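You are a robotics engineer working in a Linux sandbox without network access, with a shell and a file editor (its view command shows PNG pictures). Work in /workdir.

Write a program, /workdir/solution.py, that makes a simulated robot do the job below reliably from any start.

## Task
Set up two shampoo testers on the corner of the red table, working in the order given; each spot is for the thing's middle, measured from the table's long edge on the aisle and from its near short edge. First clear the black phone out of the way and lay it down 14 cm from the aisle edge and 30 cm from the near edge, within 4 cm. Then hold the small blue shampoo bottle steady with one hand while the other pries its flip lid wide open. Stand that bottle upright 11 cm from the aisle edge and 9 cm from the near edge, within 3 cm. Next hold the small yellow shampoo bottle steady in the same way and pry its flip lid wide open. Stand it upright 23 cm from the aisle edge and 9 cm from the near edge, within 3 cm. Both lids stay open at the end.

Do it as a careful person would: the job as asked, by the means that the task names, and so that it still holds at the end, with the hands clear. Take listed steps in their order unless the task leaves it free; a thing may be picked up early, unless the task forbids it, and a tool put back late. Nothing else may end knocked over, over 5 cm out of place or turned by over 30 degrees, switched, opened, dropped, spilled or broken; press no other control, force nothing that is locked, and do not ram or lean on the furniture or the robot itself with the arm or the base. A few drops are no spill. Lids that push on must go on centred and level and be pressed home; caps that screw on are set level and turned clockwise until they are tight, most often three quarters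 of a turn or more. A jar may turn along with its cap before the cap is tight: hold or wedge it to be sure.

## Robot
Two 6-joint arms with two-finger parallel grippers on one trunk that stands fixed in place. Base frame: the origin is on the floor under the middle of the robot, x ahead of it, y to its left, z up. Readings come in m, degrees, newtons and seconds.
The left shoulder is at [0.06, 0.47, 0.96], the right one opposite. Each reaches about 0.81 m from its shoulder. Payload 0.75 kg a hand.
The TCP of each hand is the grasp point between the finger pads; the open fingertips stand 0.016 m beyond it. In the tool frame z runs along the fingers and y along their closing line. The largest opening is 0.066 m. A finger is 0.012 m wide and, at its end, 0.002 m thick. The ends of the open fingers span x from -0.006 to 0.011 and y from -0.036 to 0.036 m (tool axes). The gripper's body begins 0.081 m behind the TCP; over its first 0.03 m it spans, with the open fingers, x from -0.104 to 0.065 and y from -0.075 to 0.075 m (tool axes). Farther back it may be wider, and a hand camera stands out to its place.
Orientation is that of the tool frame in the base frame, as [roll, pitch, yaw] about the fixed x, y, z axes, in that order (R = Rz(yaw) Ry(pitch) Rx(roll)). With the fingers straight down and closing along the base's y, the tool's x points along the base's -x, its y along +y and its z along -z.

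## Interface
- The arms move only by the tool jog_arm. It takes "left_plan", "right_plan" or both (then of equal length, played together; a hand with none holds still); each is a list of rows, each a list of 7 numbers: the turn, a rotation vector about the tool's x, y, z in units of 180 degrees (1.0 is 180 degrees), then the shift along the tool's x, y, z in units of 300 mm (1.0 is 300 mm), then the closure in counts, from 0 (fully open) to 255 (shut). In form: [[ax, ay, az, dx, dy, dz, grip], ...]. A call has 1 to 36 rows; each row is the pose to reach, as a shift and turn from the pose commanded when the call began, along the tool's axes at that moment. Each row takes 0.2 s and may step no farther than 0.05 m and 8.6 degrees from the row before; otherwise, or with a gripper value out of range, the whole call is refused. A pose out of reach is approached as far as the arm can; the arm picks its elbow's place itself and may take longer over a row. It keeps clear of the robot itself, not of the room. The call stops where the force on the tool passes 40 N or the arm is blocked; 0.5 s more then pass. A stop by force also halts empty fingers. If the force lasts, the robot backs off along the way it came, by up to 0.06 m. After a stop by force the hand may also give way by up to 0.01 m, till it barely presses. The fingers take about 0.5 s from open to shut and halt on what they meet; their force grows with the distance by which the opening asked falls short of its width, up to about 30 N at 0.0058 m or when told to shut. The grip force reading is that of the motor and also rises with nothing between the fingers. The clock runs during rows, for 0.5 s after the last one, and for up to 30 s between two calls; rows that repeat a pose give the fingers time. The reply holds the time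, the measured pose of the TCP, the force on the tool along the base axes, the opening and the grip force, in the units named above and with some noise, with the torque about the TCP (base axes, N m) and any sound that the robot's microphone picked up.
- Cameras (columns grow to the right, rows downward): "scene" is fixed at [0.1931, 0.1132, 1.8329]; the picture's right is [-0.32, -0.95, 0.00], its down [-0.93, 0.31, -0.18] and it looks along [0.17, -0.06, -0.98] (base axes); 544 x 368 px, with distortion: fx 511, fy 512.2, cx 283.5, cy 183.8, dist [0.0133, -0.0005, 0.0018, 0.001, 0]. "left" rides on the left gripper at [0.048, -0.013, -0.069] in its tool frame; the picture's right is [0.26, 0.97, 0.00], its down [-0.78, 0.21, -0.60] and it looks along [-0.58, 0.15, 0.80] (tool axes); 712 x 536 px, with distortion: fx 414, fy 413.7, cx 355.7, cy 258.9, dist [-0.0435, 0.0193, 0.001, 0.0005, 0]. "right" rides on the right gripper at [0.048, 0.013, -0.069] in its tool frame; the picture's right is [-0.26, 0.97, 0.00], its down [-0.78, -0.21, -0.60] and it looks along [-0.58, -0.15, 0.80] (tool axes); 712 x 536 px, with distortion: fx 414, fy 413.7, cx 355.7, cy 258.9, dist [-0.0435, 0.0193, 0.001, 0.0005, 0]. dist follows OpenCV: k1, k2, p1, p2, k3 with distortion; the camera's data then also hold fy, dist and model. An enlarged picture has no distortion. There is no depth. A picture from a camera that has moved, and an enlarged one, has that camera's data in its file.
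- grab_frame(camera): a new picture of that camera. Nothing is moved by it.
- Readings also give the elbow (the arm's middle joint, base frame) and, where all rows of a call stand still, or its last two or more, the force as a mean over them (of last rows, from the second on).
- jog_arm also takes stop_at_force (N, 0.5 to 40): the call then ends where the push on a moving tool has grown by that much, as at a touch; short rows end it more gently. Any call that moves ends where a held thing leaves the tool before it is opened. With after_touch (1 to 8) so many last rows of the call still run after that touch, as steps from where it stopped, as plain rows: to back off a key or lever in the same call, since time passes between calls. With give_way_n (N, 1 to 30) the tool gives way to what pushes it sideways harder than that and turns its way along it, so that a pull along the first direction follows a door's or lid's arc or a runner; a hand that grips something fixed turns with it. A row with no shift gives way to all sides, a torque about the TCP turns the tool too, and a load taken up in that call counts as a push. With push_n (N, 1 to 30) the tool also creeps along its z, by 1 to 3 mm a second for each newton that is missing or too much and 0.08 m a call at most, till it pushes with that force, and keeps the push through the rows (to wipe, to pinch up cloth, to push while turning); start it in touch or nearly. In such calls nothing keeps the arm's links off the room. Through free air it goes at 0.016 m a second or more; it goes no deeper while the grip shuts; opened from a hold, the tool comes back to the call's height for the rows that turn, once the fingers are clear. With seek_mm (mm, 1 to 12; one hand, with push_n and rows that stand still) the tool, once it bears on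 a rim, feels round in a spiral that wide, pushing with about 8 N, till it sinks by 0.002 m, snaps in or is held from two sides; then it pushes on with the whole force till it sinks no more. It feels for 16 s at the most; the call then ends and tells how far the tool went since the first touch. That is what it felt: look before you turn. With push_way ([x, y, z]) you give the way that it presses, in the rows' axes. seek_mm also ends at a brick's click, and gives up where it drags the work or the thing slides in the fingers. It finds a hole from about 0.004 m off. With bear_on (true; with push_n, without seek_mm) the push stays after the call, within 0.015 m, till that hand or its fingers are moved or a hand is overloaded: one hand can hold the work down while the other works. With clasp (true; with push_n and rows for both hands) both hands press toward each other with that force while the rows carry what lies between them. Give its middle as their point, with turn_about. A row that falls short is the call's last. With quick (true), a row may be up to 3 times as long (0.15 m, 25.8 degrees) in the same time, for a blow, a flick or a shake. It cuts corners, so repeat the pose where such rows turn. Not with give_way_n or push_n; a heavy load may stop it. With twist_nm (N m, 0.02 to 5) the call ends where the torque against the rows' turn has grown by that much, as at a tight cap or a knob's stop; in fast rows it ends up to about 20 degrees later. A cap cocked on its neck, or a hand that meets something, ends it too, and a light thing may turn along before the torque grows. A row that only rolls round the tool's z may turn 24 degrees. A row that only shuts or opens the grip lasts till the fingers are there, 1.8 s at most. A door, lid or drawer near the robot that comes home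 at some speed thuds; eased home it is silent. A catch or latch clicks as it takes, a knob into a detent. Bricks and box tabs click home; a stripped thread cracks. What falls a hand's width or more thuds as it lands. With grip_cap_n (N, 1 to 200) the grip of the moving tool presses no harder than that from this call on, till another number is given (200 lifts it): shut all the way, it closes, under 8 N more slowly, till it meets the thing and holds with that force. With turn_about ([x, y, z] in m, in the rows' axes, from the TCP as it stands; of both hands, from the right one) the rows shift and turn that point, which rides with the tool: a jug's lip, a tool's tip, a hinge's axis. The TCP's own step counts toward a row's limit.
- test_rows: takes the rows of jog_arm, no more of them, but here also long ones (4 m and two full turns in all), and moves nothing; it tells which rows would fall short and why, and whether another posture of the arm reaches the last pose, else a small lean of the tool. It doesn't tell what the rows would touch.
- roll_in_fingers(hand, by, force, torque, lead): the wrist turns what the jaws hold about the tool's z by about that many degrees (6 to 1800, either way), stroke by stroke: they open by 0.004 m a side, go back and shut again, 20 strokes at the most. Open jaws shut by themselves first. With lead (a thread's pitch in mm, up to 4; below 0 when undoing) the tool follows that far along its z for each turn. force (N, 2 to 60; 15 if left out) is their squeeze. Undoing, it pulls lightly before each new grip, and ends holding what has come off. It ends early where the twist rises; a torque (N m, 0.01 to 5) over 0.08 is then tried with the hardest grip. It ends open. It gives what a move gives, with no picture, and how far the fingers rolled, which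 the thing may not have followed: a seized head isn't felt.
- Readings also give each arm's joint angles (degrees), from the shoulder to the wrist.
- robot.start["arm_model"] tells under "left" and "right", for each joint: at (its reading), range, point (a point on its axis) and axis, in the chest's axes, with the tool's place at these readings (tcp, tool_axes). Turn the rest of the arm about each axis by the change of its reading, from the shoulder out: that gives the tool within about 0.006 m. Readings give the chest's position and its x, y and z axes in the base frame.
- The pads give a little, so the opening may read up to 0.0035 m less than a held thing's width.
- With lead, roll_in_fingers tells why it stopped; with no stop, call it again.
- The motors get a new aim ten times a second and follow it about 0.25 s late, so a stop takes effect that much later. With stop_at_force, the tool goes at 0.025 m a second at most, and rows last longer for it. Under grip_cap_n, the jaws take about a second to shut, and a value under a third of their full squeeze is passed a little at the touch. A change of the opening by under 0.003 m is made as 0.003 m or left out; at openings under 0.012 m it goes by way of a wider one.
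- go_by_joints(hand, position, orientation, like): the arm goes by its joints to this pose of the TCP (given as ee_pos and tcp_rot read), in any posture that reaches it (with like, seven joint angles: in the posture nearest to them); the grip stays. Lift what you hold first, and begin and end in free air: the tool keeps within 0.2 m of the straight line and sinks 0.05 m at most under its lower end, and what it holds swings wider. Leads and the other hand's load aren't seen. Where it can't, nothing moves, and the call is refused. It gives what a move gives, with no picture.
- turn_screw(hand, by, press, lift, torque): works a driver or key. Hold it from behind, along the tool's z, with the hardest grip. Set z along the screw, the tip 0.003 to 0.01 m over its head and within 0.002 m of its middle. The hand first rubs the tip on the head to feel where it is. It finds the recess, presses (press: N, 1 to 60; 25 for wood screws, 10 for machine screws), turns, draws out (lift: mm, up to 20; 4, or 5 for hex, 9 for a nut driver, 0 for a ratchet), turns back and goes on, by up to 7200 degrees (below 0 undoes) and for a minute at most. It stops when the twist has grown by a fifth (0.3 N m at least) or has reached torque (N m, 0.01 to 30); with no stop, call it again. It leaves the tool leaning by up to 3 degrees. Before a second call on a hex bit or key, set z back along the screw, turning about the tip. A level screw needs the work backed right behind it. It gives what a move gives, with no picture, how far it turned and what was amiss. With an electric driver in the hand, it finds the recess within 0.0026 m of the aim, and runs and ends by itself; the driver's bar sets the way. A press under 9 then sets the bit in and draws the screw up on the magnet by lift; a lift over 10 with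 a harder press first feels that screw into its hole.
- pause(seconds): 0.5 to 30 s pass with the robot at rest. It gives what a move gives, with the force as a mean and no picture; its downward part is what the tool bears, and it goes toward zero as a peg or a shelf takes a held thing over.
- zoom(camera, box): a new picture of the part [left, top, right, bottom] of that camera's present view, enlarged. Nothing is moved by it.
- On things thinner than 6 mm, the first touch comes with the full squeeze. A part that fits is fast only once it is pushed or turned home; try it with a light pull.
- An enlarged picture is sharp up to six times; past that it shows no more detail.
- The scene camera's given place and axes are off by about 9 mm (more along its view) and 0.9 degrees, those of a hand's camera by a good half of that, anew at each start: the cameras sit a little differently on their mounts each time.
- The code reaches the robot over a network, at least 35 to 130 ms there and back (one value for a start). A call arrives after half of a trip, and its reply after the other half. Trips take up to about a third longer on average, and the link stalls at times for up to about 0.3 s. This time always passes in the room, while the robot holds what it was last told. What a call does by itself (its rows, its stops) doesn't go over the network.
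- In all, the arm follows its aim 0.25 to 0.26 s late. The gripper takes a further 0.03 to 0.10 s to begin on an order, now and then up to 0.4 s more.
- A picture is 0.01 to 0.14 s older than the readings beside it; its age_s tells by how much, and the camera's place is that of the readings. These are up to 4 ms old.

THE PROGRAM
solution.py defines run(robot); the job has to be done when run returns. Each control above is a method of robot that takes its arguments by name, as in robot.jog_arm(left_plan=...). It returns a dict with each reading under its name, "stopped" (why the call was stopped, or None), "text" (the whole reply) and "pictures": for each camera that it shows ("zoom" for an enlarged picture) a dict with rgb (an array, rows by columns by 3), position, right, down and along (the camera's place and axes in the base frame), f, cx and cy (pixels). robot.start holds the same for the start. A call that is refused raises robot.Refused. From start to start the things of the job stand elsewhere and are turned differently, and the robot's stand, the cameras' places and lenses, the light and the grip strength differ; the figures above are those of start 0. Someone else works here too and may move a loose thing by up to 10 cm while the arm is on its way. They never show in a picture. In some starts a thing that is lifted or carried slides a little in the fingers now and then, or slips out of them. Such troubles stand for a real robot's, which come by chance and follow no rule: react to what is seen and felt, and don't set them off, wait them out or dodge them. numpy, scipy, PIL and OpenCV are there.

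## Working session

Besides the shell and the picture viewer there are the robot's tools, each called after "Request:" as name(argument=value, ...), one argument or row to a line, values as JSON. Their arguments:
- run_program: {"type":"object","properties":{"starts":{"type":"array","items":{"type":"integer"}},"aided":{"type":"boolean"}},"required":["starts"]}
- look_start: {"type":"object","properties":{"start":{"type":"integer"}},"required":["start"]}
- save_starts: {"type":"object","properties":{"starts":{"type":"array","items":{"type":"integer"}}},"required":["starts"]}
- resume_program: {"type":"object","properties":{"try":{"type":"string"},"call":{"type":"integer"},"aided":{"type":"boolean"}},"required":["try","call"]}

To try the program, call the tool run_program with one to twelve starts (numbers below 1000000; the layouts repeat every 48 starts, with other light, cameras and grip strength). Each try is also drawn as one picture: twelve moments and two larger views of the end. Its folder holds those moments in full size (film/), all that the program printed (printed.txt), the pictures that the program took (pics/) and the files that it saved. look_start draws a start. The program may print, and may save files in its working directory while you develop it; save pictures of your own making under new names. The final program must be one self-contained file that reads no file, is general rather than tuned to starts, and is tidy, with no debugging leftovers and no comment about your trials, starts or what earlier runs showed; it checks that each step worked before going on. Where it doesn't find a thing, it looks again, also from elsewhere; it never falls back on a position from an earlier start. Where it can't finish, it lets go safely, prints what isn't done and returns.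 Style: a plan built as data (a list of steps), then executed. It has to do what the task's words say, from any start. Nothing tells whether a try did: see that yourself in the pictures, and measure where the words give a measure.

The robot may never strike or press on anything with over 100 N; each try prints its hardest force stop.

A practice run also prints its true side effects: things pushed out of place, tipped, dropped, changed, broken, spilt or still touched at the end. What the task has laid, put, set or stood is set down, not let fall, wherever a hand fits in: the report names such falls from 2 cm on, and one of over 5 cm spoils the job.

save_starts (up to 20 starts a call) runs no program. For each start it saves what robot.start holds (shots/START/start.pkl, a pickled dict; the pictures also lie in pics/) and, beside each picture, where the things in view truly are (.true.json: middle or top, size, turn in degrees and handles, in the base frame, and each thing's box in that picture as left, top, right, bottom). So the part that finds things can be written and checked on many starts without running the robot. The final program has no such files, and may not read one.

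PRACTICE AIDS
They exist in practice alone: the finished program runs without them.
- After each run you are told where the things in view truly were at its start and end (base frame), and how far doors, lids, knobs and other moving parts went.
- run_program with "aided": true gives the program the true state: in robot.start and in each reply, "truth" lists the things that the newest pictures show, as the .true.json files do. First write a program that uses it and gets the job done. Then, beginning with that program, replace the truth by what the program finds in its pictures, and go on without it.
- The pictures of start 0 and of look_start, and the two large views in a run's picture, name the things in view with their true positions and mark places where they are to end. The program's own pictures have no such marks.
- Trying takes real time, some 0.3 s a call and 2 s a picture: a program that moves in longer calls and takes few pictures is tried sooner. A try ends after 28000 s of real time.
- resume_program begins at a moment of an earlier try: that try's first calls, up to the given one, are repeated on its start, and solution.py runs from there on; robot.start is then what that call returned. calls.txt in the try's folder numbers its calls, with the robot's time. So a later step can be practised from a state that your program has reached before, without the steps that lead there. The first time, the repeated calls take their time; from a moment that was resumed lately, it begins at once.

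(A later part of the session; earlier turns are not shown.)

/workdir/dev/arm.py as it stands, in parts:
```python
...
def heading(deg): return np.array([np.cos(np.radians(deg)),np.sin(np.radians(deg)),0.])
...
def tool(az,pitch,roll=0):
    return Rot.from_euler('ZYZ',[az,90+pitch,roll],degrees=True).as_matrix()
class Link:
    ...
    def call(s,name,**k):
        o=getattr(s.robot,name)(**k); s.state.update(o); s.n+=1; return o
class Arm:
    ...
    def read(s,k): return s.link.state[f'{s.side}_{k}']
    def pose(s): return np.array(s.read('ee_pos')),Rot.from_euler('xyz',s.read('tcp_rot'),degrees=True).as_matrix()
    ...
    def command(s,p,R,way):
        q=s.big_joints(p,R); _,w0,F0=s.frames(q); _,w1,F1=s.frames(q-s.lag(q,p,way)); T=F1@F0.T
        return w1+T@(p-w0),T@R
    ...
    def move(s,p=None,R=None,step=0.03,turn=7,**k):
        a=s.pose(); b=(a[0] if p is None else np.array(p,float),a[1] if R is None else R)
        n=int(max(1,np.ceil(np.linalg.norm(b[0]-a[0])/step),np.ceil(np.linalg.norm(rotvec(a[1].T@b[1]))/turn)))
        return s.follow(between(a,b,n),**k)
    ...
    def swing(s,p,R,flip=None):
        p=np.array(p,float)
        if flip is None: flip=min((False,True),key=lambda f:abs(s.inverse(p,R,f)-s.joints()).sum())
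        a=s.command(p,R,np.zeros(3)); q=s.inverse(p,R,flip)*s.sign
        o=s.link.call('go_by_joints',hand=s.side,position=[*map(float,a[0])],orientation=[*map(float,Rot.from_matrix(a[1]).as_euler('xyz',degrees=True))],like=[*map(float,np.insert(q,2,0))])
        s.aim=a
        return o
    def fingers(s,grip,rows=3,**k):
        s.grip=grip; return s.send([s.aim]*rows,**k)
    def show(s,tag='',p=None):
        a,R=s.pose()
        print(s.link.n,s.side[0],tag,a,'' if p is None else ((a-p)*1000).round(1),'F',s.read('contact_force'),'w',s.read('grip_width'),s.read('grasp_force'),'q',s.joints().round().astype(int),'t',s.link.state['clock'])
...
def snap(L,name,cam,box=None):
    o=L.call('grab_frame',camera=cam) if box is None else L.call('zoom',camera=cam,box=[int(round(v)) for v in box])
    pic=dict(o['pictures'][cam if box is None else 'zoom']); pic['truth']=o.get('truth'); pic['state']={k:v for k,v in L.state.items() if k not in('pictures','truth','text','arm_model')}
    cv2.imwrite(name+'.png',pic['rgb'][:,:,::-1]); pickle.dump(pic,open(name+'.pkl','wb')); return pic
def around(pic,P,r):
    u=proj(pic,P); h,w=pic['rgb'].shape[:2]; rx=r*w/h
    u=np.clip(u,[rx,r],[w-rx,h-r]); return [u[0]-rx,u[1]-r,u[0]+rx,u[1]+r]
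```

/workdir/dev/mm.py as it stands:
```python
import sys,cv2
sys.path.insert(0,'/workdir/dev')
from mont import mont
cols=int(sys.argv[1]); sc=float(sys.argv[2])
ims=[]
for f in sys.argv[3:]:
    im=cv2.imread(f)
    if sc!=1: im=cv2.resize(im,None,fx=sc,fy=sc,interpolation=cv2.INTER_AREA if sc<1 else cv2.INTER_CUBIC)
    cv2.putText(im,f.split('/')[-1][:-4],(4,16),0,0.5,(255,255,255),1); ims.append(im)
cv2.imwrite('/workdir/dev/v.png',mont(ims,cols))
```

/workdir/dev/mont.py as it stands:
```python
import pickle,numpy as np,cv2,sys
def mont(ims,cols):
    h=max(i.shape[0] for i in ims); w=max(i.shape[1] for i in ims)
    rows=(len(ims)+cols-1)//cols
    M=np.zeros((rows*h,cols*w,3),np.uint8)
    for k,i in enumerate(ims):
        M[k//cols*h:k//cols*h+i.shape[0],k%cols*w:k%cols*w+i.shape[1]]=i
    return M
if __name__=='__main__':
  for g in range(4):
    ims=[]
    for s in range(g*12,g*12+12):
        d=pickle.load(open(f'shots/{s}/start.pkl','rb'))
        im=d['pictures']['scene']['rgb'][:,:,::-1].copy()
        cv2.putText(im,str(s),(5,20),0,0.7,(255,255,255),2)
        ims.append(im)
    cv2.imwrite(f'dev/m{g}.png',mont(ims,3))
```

View /workdir/dev/v.png

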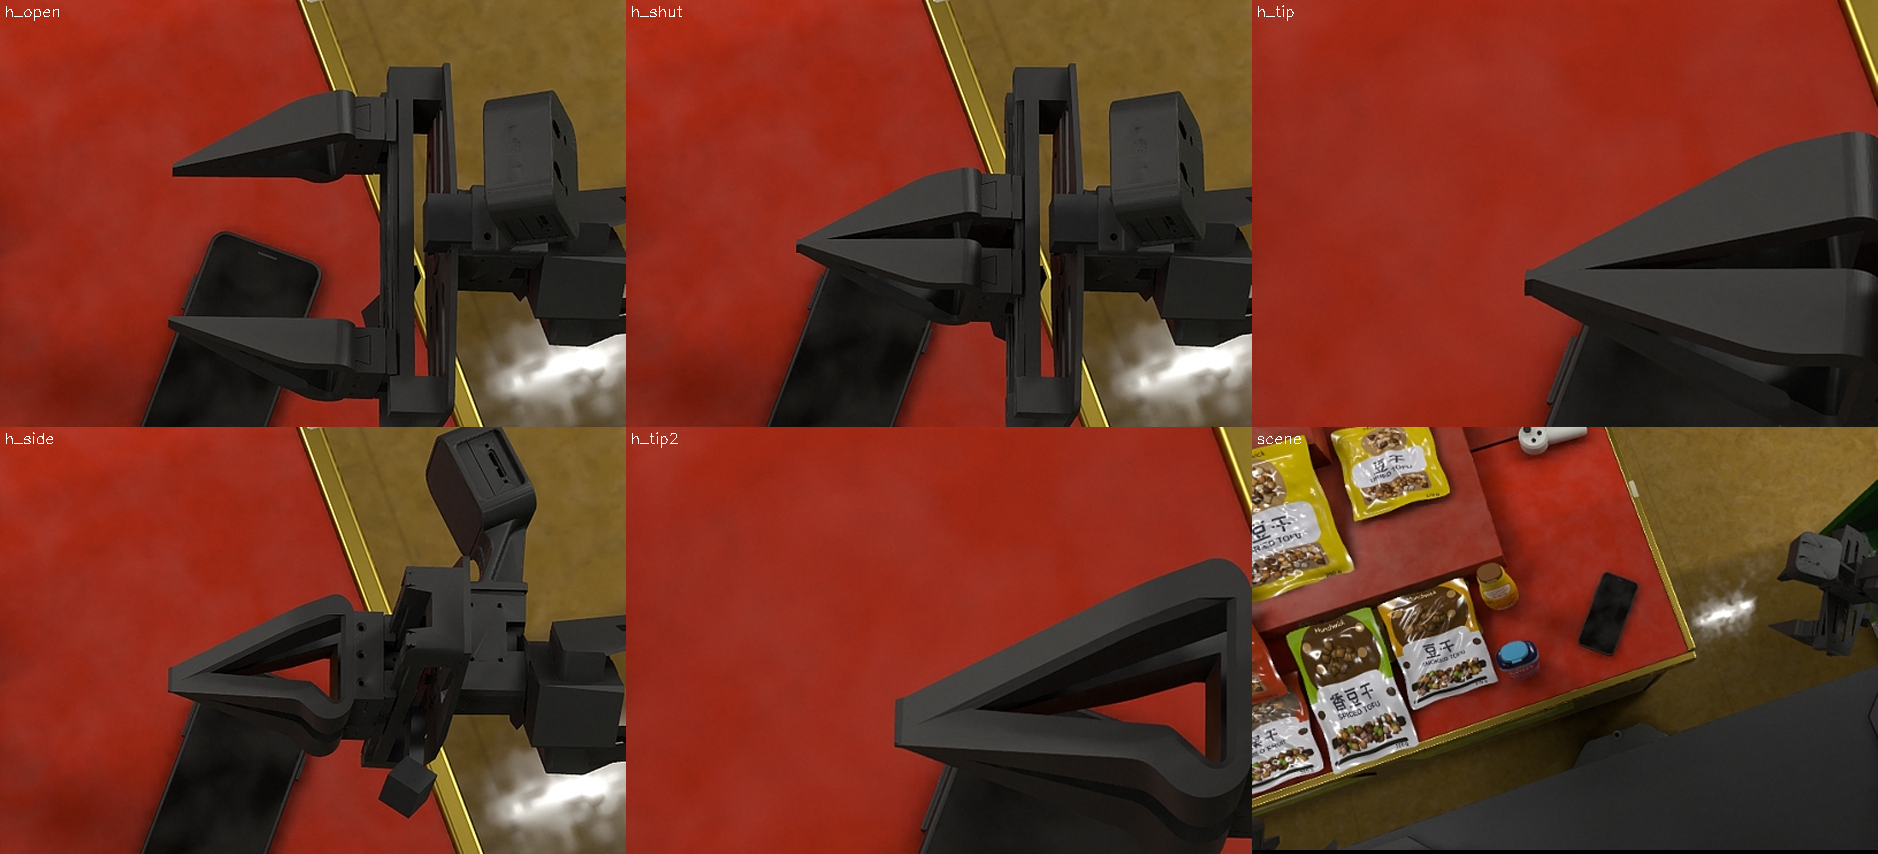

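```bash
cd /workdir; cd $(ls -d runs/* | tail -1); python3 ../../dev/mm.py 2 1.2 side_b.png side_y.png front.png side.png
```

```text
(no output)
```

View /workdir/dev/v.png

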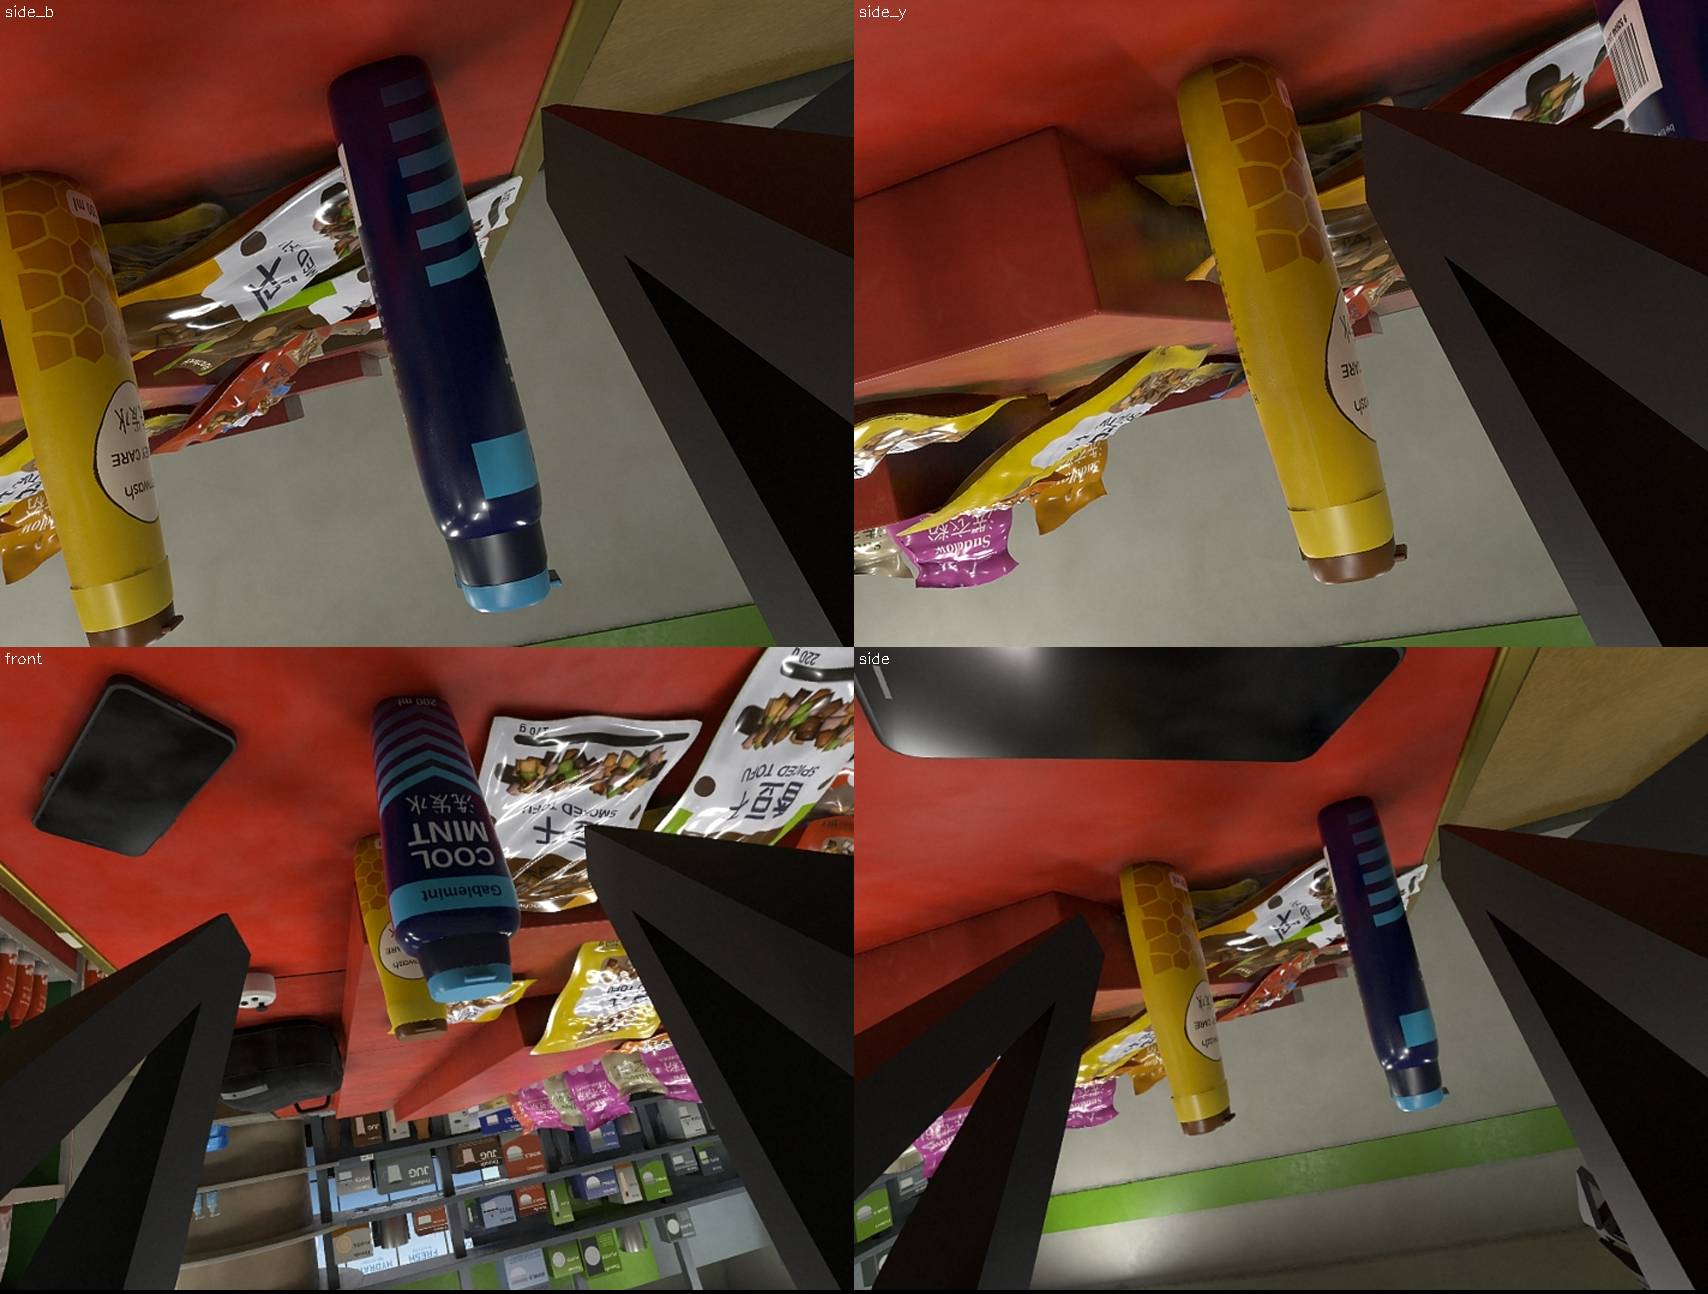

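```bash
cd /workdir; cat > dev/col.py <<'E'
import json,pickle,numpy as np,cv2
np.set_printoptions(precision=2,suppress=True,linewidth=200)
D={}
for s in range(60):
    d=pickle.load(open(f'shots/{s}/start.pkl','rb'))
    for c in ['scene','left','right']:
        im=d['pictures'][c]['rgb']; hsv=cv2.cvtColor(cv2.blur(im,(3,3)).astype(np.float32)/255,cv2.COLOR_RGB2HSV)
        hsv[...,0]=(hsv[...,0]+60)%360-60
        red=(abs(hsv[...,0]-4)<12)&(hsv[...,1]>0.6)&(hsv[...,2]>0.15)
        m=np.median(hsv[red],0); D.setdefault(('table',c),[]).append(m)
        for t in json.load(open(f'shots/{s}/pics/000_{c}.true.json'))['things']:
            if 'box' in t and ('lid' in t['name'] or t['name']=='black phone'):
                b=t['box']; 
                if b[0]<0 or b[1]<0 or b[2]>=im.shape[1] or b[3]>=im.shape[0] or min(b[2]-b[0],b[3]-b[1])<(10 if c=='scene' else 36): continue
                v=hsv[(b[1]+b[3])//2,(b[0]+b[2])//2]
                D.setdefault((t['name'][:6],c),[]).append(np.r_[v,v[2]/m[2],v[0]-m[0]])
for k in sorted(D):
    a=np.array(D[k]); print(k,len(a),*np.percentile(a,[0,10,50,90,100],axis=0).T)
E
python3 dev/col.py
cat > dev/m3.py <<'E'
import pickle,numpy as np,cv2,sys,json
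sys.path.insert(0,'dev')
from mont import mont
ims=[]
for s in range(60):
    d=pickle.load(open(f'shots/{s}/start.pkl','rb'))
    t=[t for t in json.load(open(f'shots/{s}/pics/000_scene.true.json'))['things'] if t['name'].startswith('yellow')][0]
    b=t['box']; im=cv2.getRectSubPix(d['pictures']['scene']['rgb'][:,:,::-1].copy(),(80,64),((b[0]+b[2])/2,(b[1]+b[3])/2))
    im=cv2.resize(im,None,fx=2,fy=2,interpolation=cv2.INTER_CUBIC)
    cv2.putText(im,str(s),(3,14),0,0.5,(255,255,255),1)
    ims.append(im)
cv2.imwrite(f'dev/v.png',mont(ims,10))
E
python3 dev/m3.py
```

```text
('black ', 'left') 14 [-60.     0.    22.   180.21 240.  ] [0.02 0.04 0.16 0.38 0.67] [0.07 0.08 0.1  0.17 0.17] [0.13 0.15 0.2  0.34 0.35] [-66.87  -6.59  14.78 173.26 232.91]
('black ', 'right') 57 [-60.   0.  30. 225. 270.] [0.   0.04 0.12 0.26 0.4 ] [0.05 0.07 0.09 0.18 0.27] [0.1  0.12 0.16 0.31 0.46] [-66.07  -6.36  23.68 218.18 264.86]
('black ', 'scene') 60 [-60.     0.    30.   180.86 240.  ] [0.   0.06 0.13 0.29 0.35] [0.04 0.05 0.06 0.08 0.13] [0.09 0.1  0.12 0.14 0.19] [-67.27  -6.63  23.06 173.93 234.17]
('blue s', 'left') 26 [195.16 198.94 202.5  203.8  205.16] [0.52 0.54 0.6  0.63 0.65] [0.53 0.57 0.62 0.72 0.76] [1.01 1.1  1.22 1.33 1.49] [186.72 191.01 195.38 197.28 198.24]
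('blue s', 'right') 2 [201.39 201.5  201.95 202.39 202.5 ] [0.51 0.52 0.53 0.55 0.56] [0.8  0.8  0.8  0.81 0.81] [1.22 1.23 1.28 1.34 1.35] [194.17 194.29 194.79 195.29 195.42]
('blue s', 'scene') 60 [197.61 199.45 201.82 204.3  206.74] [0.49 0.57 0.63 0.67 0.73] [0.52 0.57 0.65 0.74 0.97] [1.01 1.1  1.2  1.32 1.72] [189.53 191.5  194.59 197.55 200.53]
('table', 'left') 60 [6.12 6.65 7.31 8.08 9.23] [0.72 0.74 0.78 0.81 0.84] [0.37 0.43 0.5  0.55 0.63]
('table', 'right') 60 [5.14 6.34 7.06 7.74 8.06] [0.75 0.77 0.79 0.82 0.85] [0.46 0.52 0.58 0.64 0.71]
('table', 'scene') 60 [5.83 6.58 7.41 8.05 8.82] [0.72 0.76 0.79 0.82 0.84] [0.42 0.47 0.54 0.6  0.83]
('yellow', 'left') 40 [21.82 25.43 27.93 29.13 31.91] [0.5  0.58 0.65 0.71 0.74] [0.28 0.35 0.39 0.43 0.53] [0.69 0.73 0.77 0.82 0.89] [13.82 17.58 20.45 22.36 25.43]
('yellow', 'right') 3 [21.43 21.84 23.48 23.9  24.  ] [0.33 0.34 0.34 0.35 0.35] [0.49 0.5  0.53 0.56 0.56] [0.89 0.9  0.94 1.04 1.07] [15.02 15.21 15.98 16.86 17.08]
('yellow', 'scene') 60 [23.16 25.96 28.49 30.49 39.23] [0.42 0.55 0.67 0.75 0.78] [0.3  0.34 0.4  0.44 0.6 ] [0.63 0.69 0.74 0.77 0.86] [15.16 18.92 21.04 23.38 31.73]
```

View /workdir/dev/v.png

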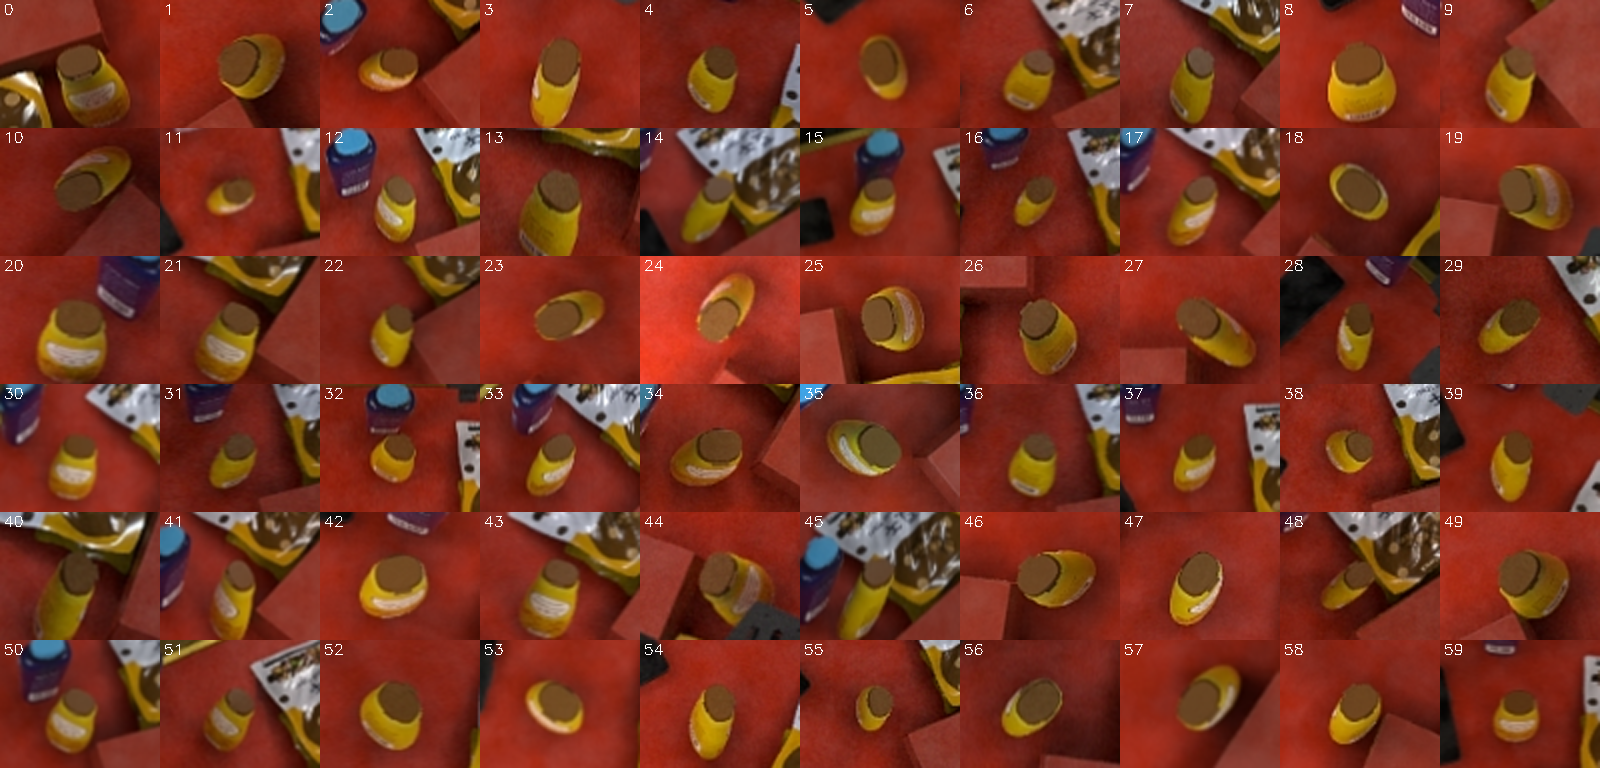

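```bash
cd /workdir; cat >> dev/arm.py <<'E'
def tru(L,name):
    for t in L.state.get('truth') or []:
        n=t['name']
        if n=='shampoo bottle': n='blue' if t['size'][2]>0.175 else 'yellow'
        if n==name or (name.endswith('lid') and n.endswith('lid') and n[:4]==name[:4]): return t
def st(L,c='blue'):
    b=tru(L,c); l=tru(L,c+' lid')
    print('     ',b and (b['centre'],b['yaw'],b['tilt']),l and (l['centre'],l['now']))
def extra(o): return [x for x in o['text'].split('\n') if not x.startswith(('left','right_','right joints','chest','clock'))]
E
cat dev/arm.py > solution.py; cat >> solution.py <<'E'
def run(robot):
    L=Link(robot); l=Arm(L,'left'); r=Arm(L,'right')
    sc=robot.start['pictures']['scene']
    r.swing([0.28,-0.1,1.02],tool(45,5,-90),True); r.show()
    R=tool(-90,15); g=np.array([0.38,0.165,0.885])
    l.swing(g+[0,0.1,0.12],R,True); l.move(g+[0,0.08,0.02],R); l.show(); snap(L,'l_pre','left')
    l.move(g-[0,0.008,0],R); l.show('at',g); st(L)
    l.fingers(255,4); l.show('shut'); snap(L,'l_shut','left'); st(L)
    l.move(g+[0,-0.008,0.008],R); l.show('lift'); st(L)
    W=np.array([0.36,0.08,0.885]); R=tool(-45,15); off=0.008*heading(-45)
    l.move(W+off+[0,0,0.008],R); l.show('carry'); st(L)
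    l.move(W+off+[0,0,-0.003],R); l.show('down'); snap(L,'s1','scene',around(sc,W,60)); st(L)
    lid=np.array(tru(L,'blue lid')['centre']); f=heading(45); R=tool(45,5,-90)
    r.move(lid-0.07*f+[0,0,-0.008],R); r.show('pre'); snap(L,'r_pre','right')
    r.fingers(255); r.move(lid-0.038*f+[0,0,-0.008],R); r.show('near'); snap(L,'r_near','right'); snap(L,'l_near','left'); snap(L,'s2','scene',around(sc,W+[0,0,.05],31)); st(L)
E
```

```text
(no output)
```

Request:
run_program(
  starts=[0],
  aided=true,
)

```text
start 0: the program ran to its end; ended at 25 s after 18 calls; force stops 0; side effects: shelved blue is still touched; picture: runs/010_start0/film.png
truly, at the start (base frame, m): black phone middle [0.429, -0.018, 0.754], turned -129.0 degrees; red table front corner top [0.58, 0.01, 0.75], turned -90.0 degrees; shampoo bottle middle [0.38, 0.165, 0.84], turned -90.0 degrees; blue shampoo flip lid middle [0.38, 0.165, 0.935], turned to -0.0 degrees (shut 0.0, open 150.0); shampoo bottle middle [0.52, 0.165, 0.835], turned -90.0 degrees; yellow shampoo flip lid middle [0.52, 0.165, 0.925], turned to -0.0 degrees (shut 0.0, open 150.0); snack pouch middle [0.47, 0.302, 0.783], turned -90.0 degrees; snack pouch middle [0.436, 0.472, 0.786], turned -89.0 degrees; black phone side key middle [0.425, -0.064, 0.754], slid to -0.0 (shut 0.0, open 0.001); small snack pouch middle [0.521, 0.299, 0.76], turned -90.0 degrees; black phone volume key middle [0.478, -0.009, 0.754], slid to -0.0 (shut 0.0, open 0.001); small snack pouch middle [0.521, 0.469, 0.765], turned -90.0 degrees
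truly, at the end (base frame, m): black phone middle [0.429, -0.018, 0.754], turned -129.0 degrees; red table front corner top [0.58, 0.01, 0.75], turned -90.0 degrees; shampoo bottle middle [0.363, 0.078, 0.841], turned -44.0 degrees; blue shampoo flip lid middle [0.367, 0.08, 0.936], turned to -0.0 degrees (shut 0.0, open 150.0); shampoo bottle middle [0.52, 0.165, 0.835], turned -90.0 degrees; yellow shampoo flip lid middle [0.52, 0.165, 0.925], turned to -0.0 degrees (shut 0.0, open 150.0); snack pouch middle [0.47, 0.302, 0.783], turned -90.0 degrees; small snack pouch middle [0.521, 0.299, 0.76], turned -90.0 degrees; snack pouch middle [0.436, 0.472, 0.786], turned -89.0 degrees; small snack pouch middle [0.521, 0.469, 0.765], turned -90.0 degrees; controller small key middle [0.798, 0.012, 0.791], slid to -0.0 (shut 0.0, open 0.002)
truly, parts that move: blue shampoo flip lid turns from 0 (shut) to 150 (open) degrees: -0 at the start, -0 to -0 on the way, -0 at the end; yellow shampoo flip lid turns from 0 (shut) to 150 (open) degrees: -0 at the start, -0 to -0 on the way, -0 at the end; black phone side key slides from 0 (shut) to 1 (open) mm: -0 at the start, -0 to -0 on the way, -0 at the end; black phone volume key slides from 0 (shut) to 1 (open) mm: -0 at the start, -0 to -0 on the way, -0 at the end; controller small key slides from 0 (shut) to 2 (open) mm: -0 at the start, -0 to -0 on the way, -0 at the end
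1 r  [ 0.2812 -0.0972  1.0153]  F [5.5, 12.8, -5.9] w 0.066 0.1 q [  71   -2  141   35  -48 -112] t 3.7
3 l  [0.3803 0.246  0.9066]  F [-1.9, 1.6, 1.1] w 0.066 0.1 q [ -6  22 127  93 -74 -32] t 9.8
5 l at [0.3794 0.157  0.8842] [-0.6 -8.  -0.8] F [-5.4, 1.1, 0.9] w 0.066 0.0 q [-21  28 122  80 -67 -30] t 12.1
      ([0.38, 0.165, 0.84], -90.0, 0) ([0.38, 0.165, 0.935], -0.0)
6 l shut [0.3799 0.1567 0.8846]  F [2.9, 0.2, -1.1] w 0.0359 30.3 q [-21  28 122  80 -67 -30] t 13.7
      ([0.386, 0.165, 0.841], -89.0, 3) ([0.391, 0.165, 0.936], -0.0)
8 l lift [0.3799 0.1568 0.8889]  F [2.2, -1.5, -5.6] w 0.0359 30.0 q [-21  27 122  80 -66 -32] t 15.4
      ([0.386, 0.165, 0.845], -89.0, 3) ([0.391, 0.165, 0.94], -0.0)
9 l carry [0.3649 0.0754 0.8869]  F [1.7, -1.6, -8.3] w 0.0359 29.9 q [-57  24 130 -15 -48   7] t 17.9
      ([0.362, 0.08, 0.844], -45.0, 3) ([0.366, 0.083, 0.939], -0.0)
10 l down [0.3662 0.0739 0.8841]  F [-2.6, 1.3, -2.1] w 0.0357 30.0 q [-57  25 129 -15 -50   7] t 19.3
      ([0.363, 0.078, 0.841], -44.0, 3) ([0.367, 0.081, 0.936], -0.0)
12 r pre [0.3181 0.0322 0.9269]  F [0.1, -0.8, -3.9] w 0.066 0.1 q [  72   31  114   34  -54 -109] t 21.8
15 r near [0.341  0.0532 0.9249]  F [0.1, -4.5, -2.4] w 0.0 23.2 q [  70   34  106   34  -50 -111] t 25.1
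      ([0.363, 0.078, 0.841], -44.0, 3) ([0.367, 0.08, 0.936], -0.0)
```

```bash
cd /workdir; cd $(ls -d runs/* | tail -1); cat printed.txt; python3 ../../dev/mm.py 3 0.85 l_pre.png l_shut.png s1.png r_pre.png r_near.png l_near.png s2.png
```

```text
1 r  [ 0.2812 -0.0972  1.0153]  F [5.5, 12.8, -5.9] w 0.066 0.1 q [  71   -2  141   35  -48 -112] t 3.7
3 l  [0.3803 0.246  0.9066]  F [-1.9, 1.6, 1.1] w 0.066 0.1 q [ -6  22 127  93 -74 -32] t 9.8
5 l at [0.3794 0.157  0.8842] [-0.6 -8.  -0.8] F [-5.4, 1.1, 0.9] w 0.066 0.0 q [-21  28 122  80 -67 -30] t 12.1
      ([0.38, 0.165, 0.84], -90.0, 0) ([0.38, 0.165, 0.935], -0.0)
6 l shut [0.3799 0.1567 0.8846]  F [2.9, 0.2, -1.1] w 0.0359 30.3 q [-21  28 122  80 -67 -30] t 13.7
      ([0.386, 0.165, 0.841], -89.0, 3) ([0.391, 0.165, 0.936], -0.0)
8 l lift [0.3799 0.1568 0.8889]  F [2.2, -1.5, -5.6] w 0.0359 30.0 q [-21  27 122  80 -66 -32] t 15.4
      ([0.386, 0.165, 0.845], -89.0, 3) ([0.391, 0.165, 0.94], -0.0)
9 l carry [0.3649 0.0754 0.8869]  F [1.7, -1.6, -8.3] w 0.0359 29.9 q [-57  24 130 -15 -48   7] t 17.9
      ([0.362, 0.08, 0.844], -45.0, 3) ([0.366, 0.083, 0.939], -0.0)
10 l down [0.3662 0.0739 0.8841]  F [-2.6, 1.3, -2.1] w 0.0357 30.0 q [-57  25 129 -15 -50   7] t 19.3
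      ([0.363, 0.078, 0.841], -44.0, 3) ([0.367, 0.081, 0.936], -0.0)
12 r pre [0.3181 0.0322 0.9269]  F [0.1, -0.8, -3.9] w 0.066 0.1 q [  72   31  114   34  -54 -109] t 21.8
15 r near [0.341  0.0532 0.9249]  F [0.1, -4.5, -2.4] w 0.0 23.2 q [  70   34  106   34  -50 -111] t 25.1
      ([0.363, 0.078, 0.841], -44.0, 3) ([0.367, 0.08, 0.936], -0.0)
```

View /workdir/dev/v.png

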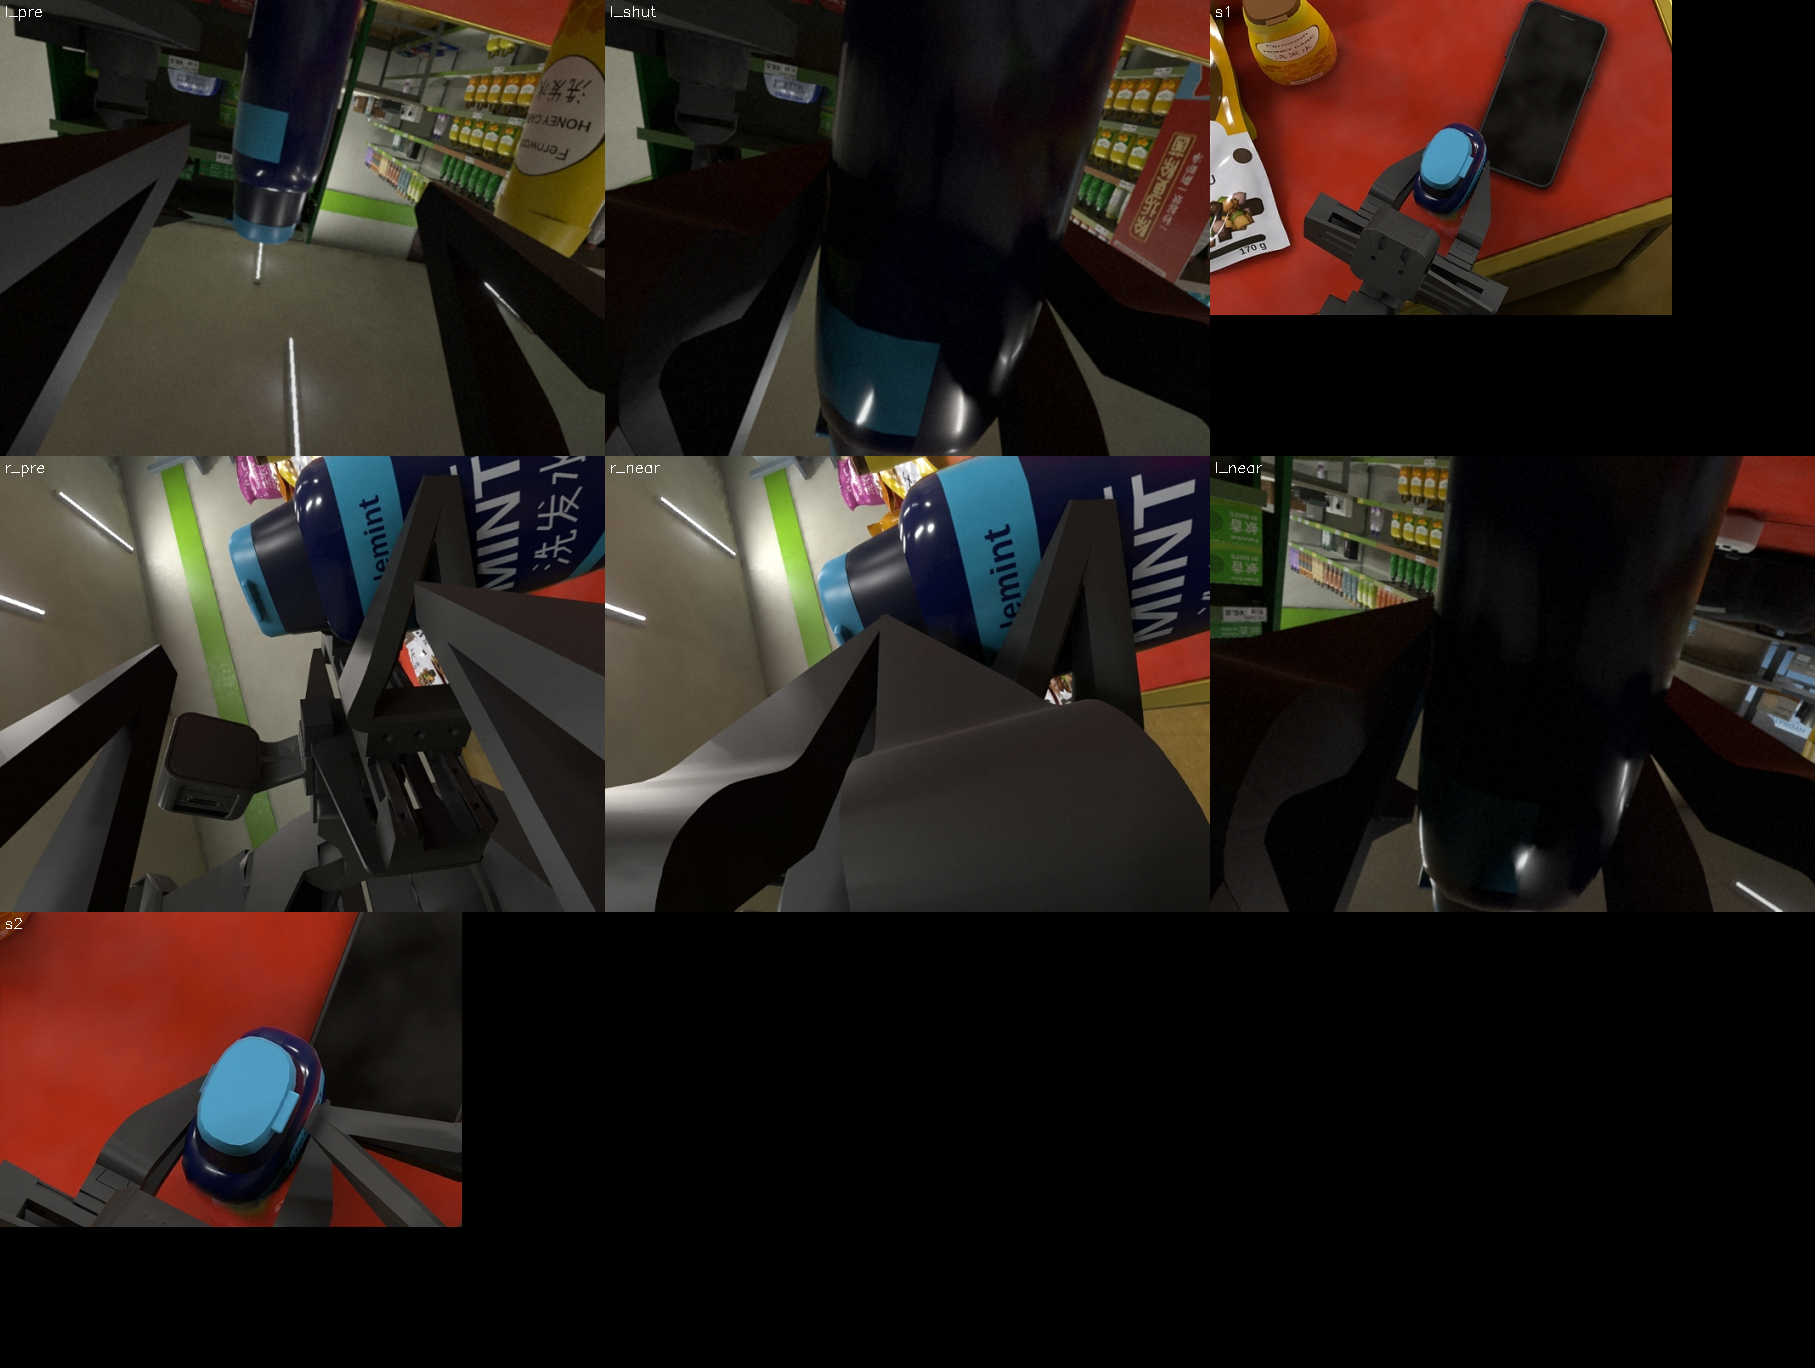

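```bash
cd /workdir; python3 - <<'E' > dev/model0.py
import pickle
print('MODEL0=',pickle.load(open('shots/0/start.pkl','rb'))['arm_model'])
E
cat dev/arm.py dev/model0.py > solution.py; cat >> solution.py <<'E'
def run(robot):
    print(robot.start.keys())
    L=Link(robot); L.state.setdefault('arm_model',MODEL0); L.state.setdefault('chest position',[0,0,.96])
    if 'left_ee_pos' not in L.state: L.call('pause',seconds=0.5)
    l=Arm(L,'left'); r=Arm(L,'right')
    for a in(l,r): a.aim=a.command(*a.pose(),np.zeros(3)); a.grip=255
    sc=snap(L,'sc','scene'); box=around(sc,[0.367,0.08,0.936],31)
    lid=np.array([0.367,0.08,0.936]); f=heading(45); R=tool(45,5,-90)
    def go(a,z,R=R,pic=None):
        p=lid+a*f+[0,0,z]; o=r.move(p,R,learn=False,relax=False); r.show(f'{a} {z}',p); print('      ',l.pose()[0],l.read('contact_force'),extra(o))
        if pic: snap(L,pic,'scene',box); snap(L,pic+'r','right')
        st(L)
    go(-0.034,-0.008); go(-0.031,-0.008); go(-0.028,-0.008,pic='a')
    for z in (-0.004,0,0.004,0.008,0.012,0.016,0.020): go(-0.028,z)
    go(-0.028,0.02,pic='b')
E
```

```text
(no output)
```

Request:
resume_program(
  try="010_start0",
  call=18,
  aided=true,
)

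```text
start 0: the program ran to its end; ended at 39 s after 16 calls; force stops 0; side effects: shelved blue is still touched; picture: runs/011_start0/film.png
truly, at the start (base frame, m): black phone middle [0.429, -0.018, 0.754], turned -129.0 degrees; red table front corner top [0.58, 0.01, 0.75], turned -90.0 degrees; shampoo bottle middle [0.38, 0.165, 0.84], turned -90.0 degrees; blue shampoo flip lid middle [0.38, 0.165, 0.935], turned to -0.0 degrees (shut 0.0, open 150.0); shampoo bottle middle [0.52, 0.165, 0.835], turned -90.0 degrees; yellow shampoo flip lid middle [0.52, 0.165, 0.925], turned to -0.0 degrees (shut 0.0, open 150.0); snack pouch middle [0.47, 0.302, 0.783], turned -90.0 degrees; snack pouch middle [0.436, 0.472, 0.786], turned -89.0 degrees; black phone side key middle [0.425, -0.064, 0.754], slid to -0.0 (shut 0.0, open 0.001); small snack pouch middle [0.521, 0.299, 0.76], turned -90.0 degrees; black phone volume key middle [0.478, -0.009, 0.754], slid to -0.0 (shut 0.0, open 0.001); small snack pouch middle [0.521, 0.469, 0.765], turned -90.0 degrees
truly, at the end (base frame, m): black phone middle [0.429, -0.018, 0.754], turned -129.0 degrees; red table front corner top [0.58, 0.01, 0.75], turned -90.0 degrees; shampoo bottle middle [0.364, 0.078, 0.842], turned -44.0 degrees; blue shampoo flip lid middle [0.369, 0.083, 0.941], turned to 19.1 degrees (shut 0.0, open 150.0); shampoo bottle middle [0.52, 0.165, 0.835], turned -90.0 degrees; yellow shampoo flip lid middle [0.52, 0.165, 0.925], turned to -0.0 degrees (shut 0.0, open 150.0); black phone volume key middle [0.478, -0.009, 0.754], slid to -0.0 (shut 0.0, open 0.001); snack pouch middle [0.47, 0.302, 0.783], turned -90.0 degrees; small snack pouch middle [0.521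, 0.299, 0.76], turned -90.0 degrees; snack pouch middle [0.436, 0.472, 0.786], turned -89.0 degrees; small snack pouch middle [0.521, 0.469, 0.765], turned -90.0 degrees
truly, parts that move: blue shampoo flip lid turns from 0 (shut) to 150 (open) degrees: -0 at the start, -0 to 19.1 on the way, 19.1 at the end; yellow shampoo flip lid turns from 0 (shut) to 150 (open) degrees: -0 at the start, -0 to -0 on the way, -0 at the end; black phone side key slides from 0 (shut) to 1 (open) mm: -0 at the start, -0 to -0 on the way, -0 at the end; black phone volume key slides from 0 (shut) to 1 (open) mm: -0 at the start, -0 to -0 on the way, -0 at the end; controller small key slides from 0 (shut) to 2 (open) mm: -0 at the start, -0 to -0 on the way, -0 at the end
0.936], -0.0)
3 r -0.031 -0.008 [0.344  0.06   0.9306] [-1.1  1.9  2.6] F [-6.8, -12.8, 6.3] w 0.0 23.5 q [  70   34  105   33  -50 -111] t 27.8
       [0.3668 0.0737 0.8843] [1.8, -0.2, 1.0] []
      ([0.363, 0.078, 0.841], -44.0, 3) ([0.368, 0.081, 0.936], -0.0)
4 r -0.028 -0.008 [0.3459 0.0619 0.9307] [-1.3  1.7  2.7] F [-9.0, -15.6, 6.4] w 0.0 23.2 q [  70   35  104   33  -49 -111] t 29.0
       [0.3686 0.0754 0.8843] [2.1, -0.2, 1.2] []
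      ([0.365, 0.08, 0.841], -44.0, 4) ([0.37, 0.083, 0.936], -0.0)
7 r -0.028 -0.004 [0.3463 0.0611 0.9354] [-0.9  0.9  3.4] F [4.5, 14.2, -11.6] w 0.0 23.4 q [  69   34  104   33  -48 -111] t 30.4
       [0.3678 0.0747 0.8841] [2.3, -0.9, 1.1] []
      ([0.364, 0.079, 0.841], -44.0, 3) ([0.369, 0.082, 0.936], 0.1)
8 r -0.028 0 [0.3464 0.0611 0.9361] [-0.8  0.9  0.1] F [2.1, 6.3, -14.7] w 0.0 22.5 q [  69   34  104   33  -48 -112] t 31.6
       [0.3676 0.0745 0.8843] [1.9, -0.3, 1.4] []
      ([0.364, 0.079, 0.841], -44.0, 3) ([0.368, 0.082, 0.937], 0.7)
9 r -0.028 0.004 [0.3464 0.0607 0.9368] [-0.8  0.5 -3.2] F [3.4, 9.5, -15.8] w 0.0 22.8 q [  70   33  104   34  -47 -112] t 32.7
       [0.3671 0.0741 0.885 ] [-0.5, 1.3, 1.9] []
      ([0.364, 0.078, 0.842], -44.0, 3) ([0.368, 0.082, 0.937], 1.2)
10 r -0.028 0.008 [0.3466 0.0609 0.9442] [-0.6  0.7  0.2] F [2.2, 6.1, -10.4] w 0.0 23.5 q [  70   32  104   34  -47 -113] t 33.9
       [0.3671 0.0739 0.8855] [0.6, 1.5, -0.2] []
      ([0.364, 0.078, 0.842], -44.0, 3) ([0.369, 0.082, 0.941], 13.8)
11 r -0.028 0.012 [0.3463 0.0613 0.9529] [-0.9  1.1  4.9] F [1.7, 2.7, -9.3] w 0.0 23.4 q [  70   32  104   34  -47 -113] t 35.1
       [0.3671 0.0739 0.8854] [-1.4, 1.3, 1.2] []
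      ([0.364, 0.078, 0.842], -44.0, 3) ([0.37, 0.083, 0.942], 19.1)
12 r -0.028 0.016 [0.3463 0.0613 0.9558] [-0.9  1.1  3.8] F [-0.7, -0.4, -11.1] w 0.0 23.5 q [  70   31  104   34  -46 -113] t 36.3
       [0.367  0.0739 0.8853] [0.0, 0.5, 0.4] []
      ([0.364, 0.078, 0.842], -44.0, 3) ([0.37, 0.083, 0.942], 19.1)
13 r -0.028 0.02 [0.3461 0.0618 0.9602] [-1.1  1.6  4.2] F [0.8, 4.7, -9.6] w 0.0 22.9 q [  70   31  104   34  -46 -114] t 37.5
       [0.367  0.0739 0.8852] [-0.3, 1.4, 0.2] []
      ([0.364, 0.078, 0.842], -44.0, 3) ([0.369, 0.083, 0.942], 19.1)
14 r -0.028 0.02 [0.3463 0.0611 0.955 ] [-0.9  0.9 -1. ] F [1.3, -0.9, 6.1] w 0.0 23.6 q [  70   31  104   35  -46 -114] t 38.7
       [0.367  0.0739 0.8851] [-0.3, 1.0, 1.2] []
      ([0.364, 0.078, 0.842], -44.0, 3) ([0.369, 0.083, 0.941], 19.1)
```

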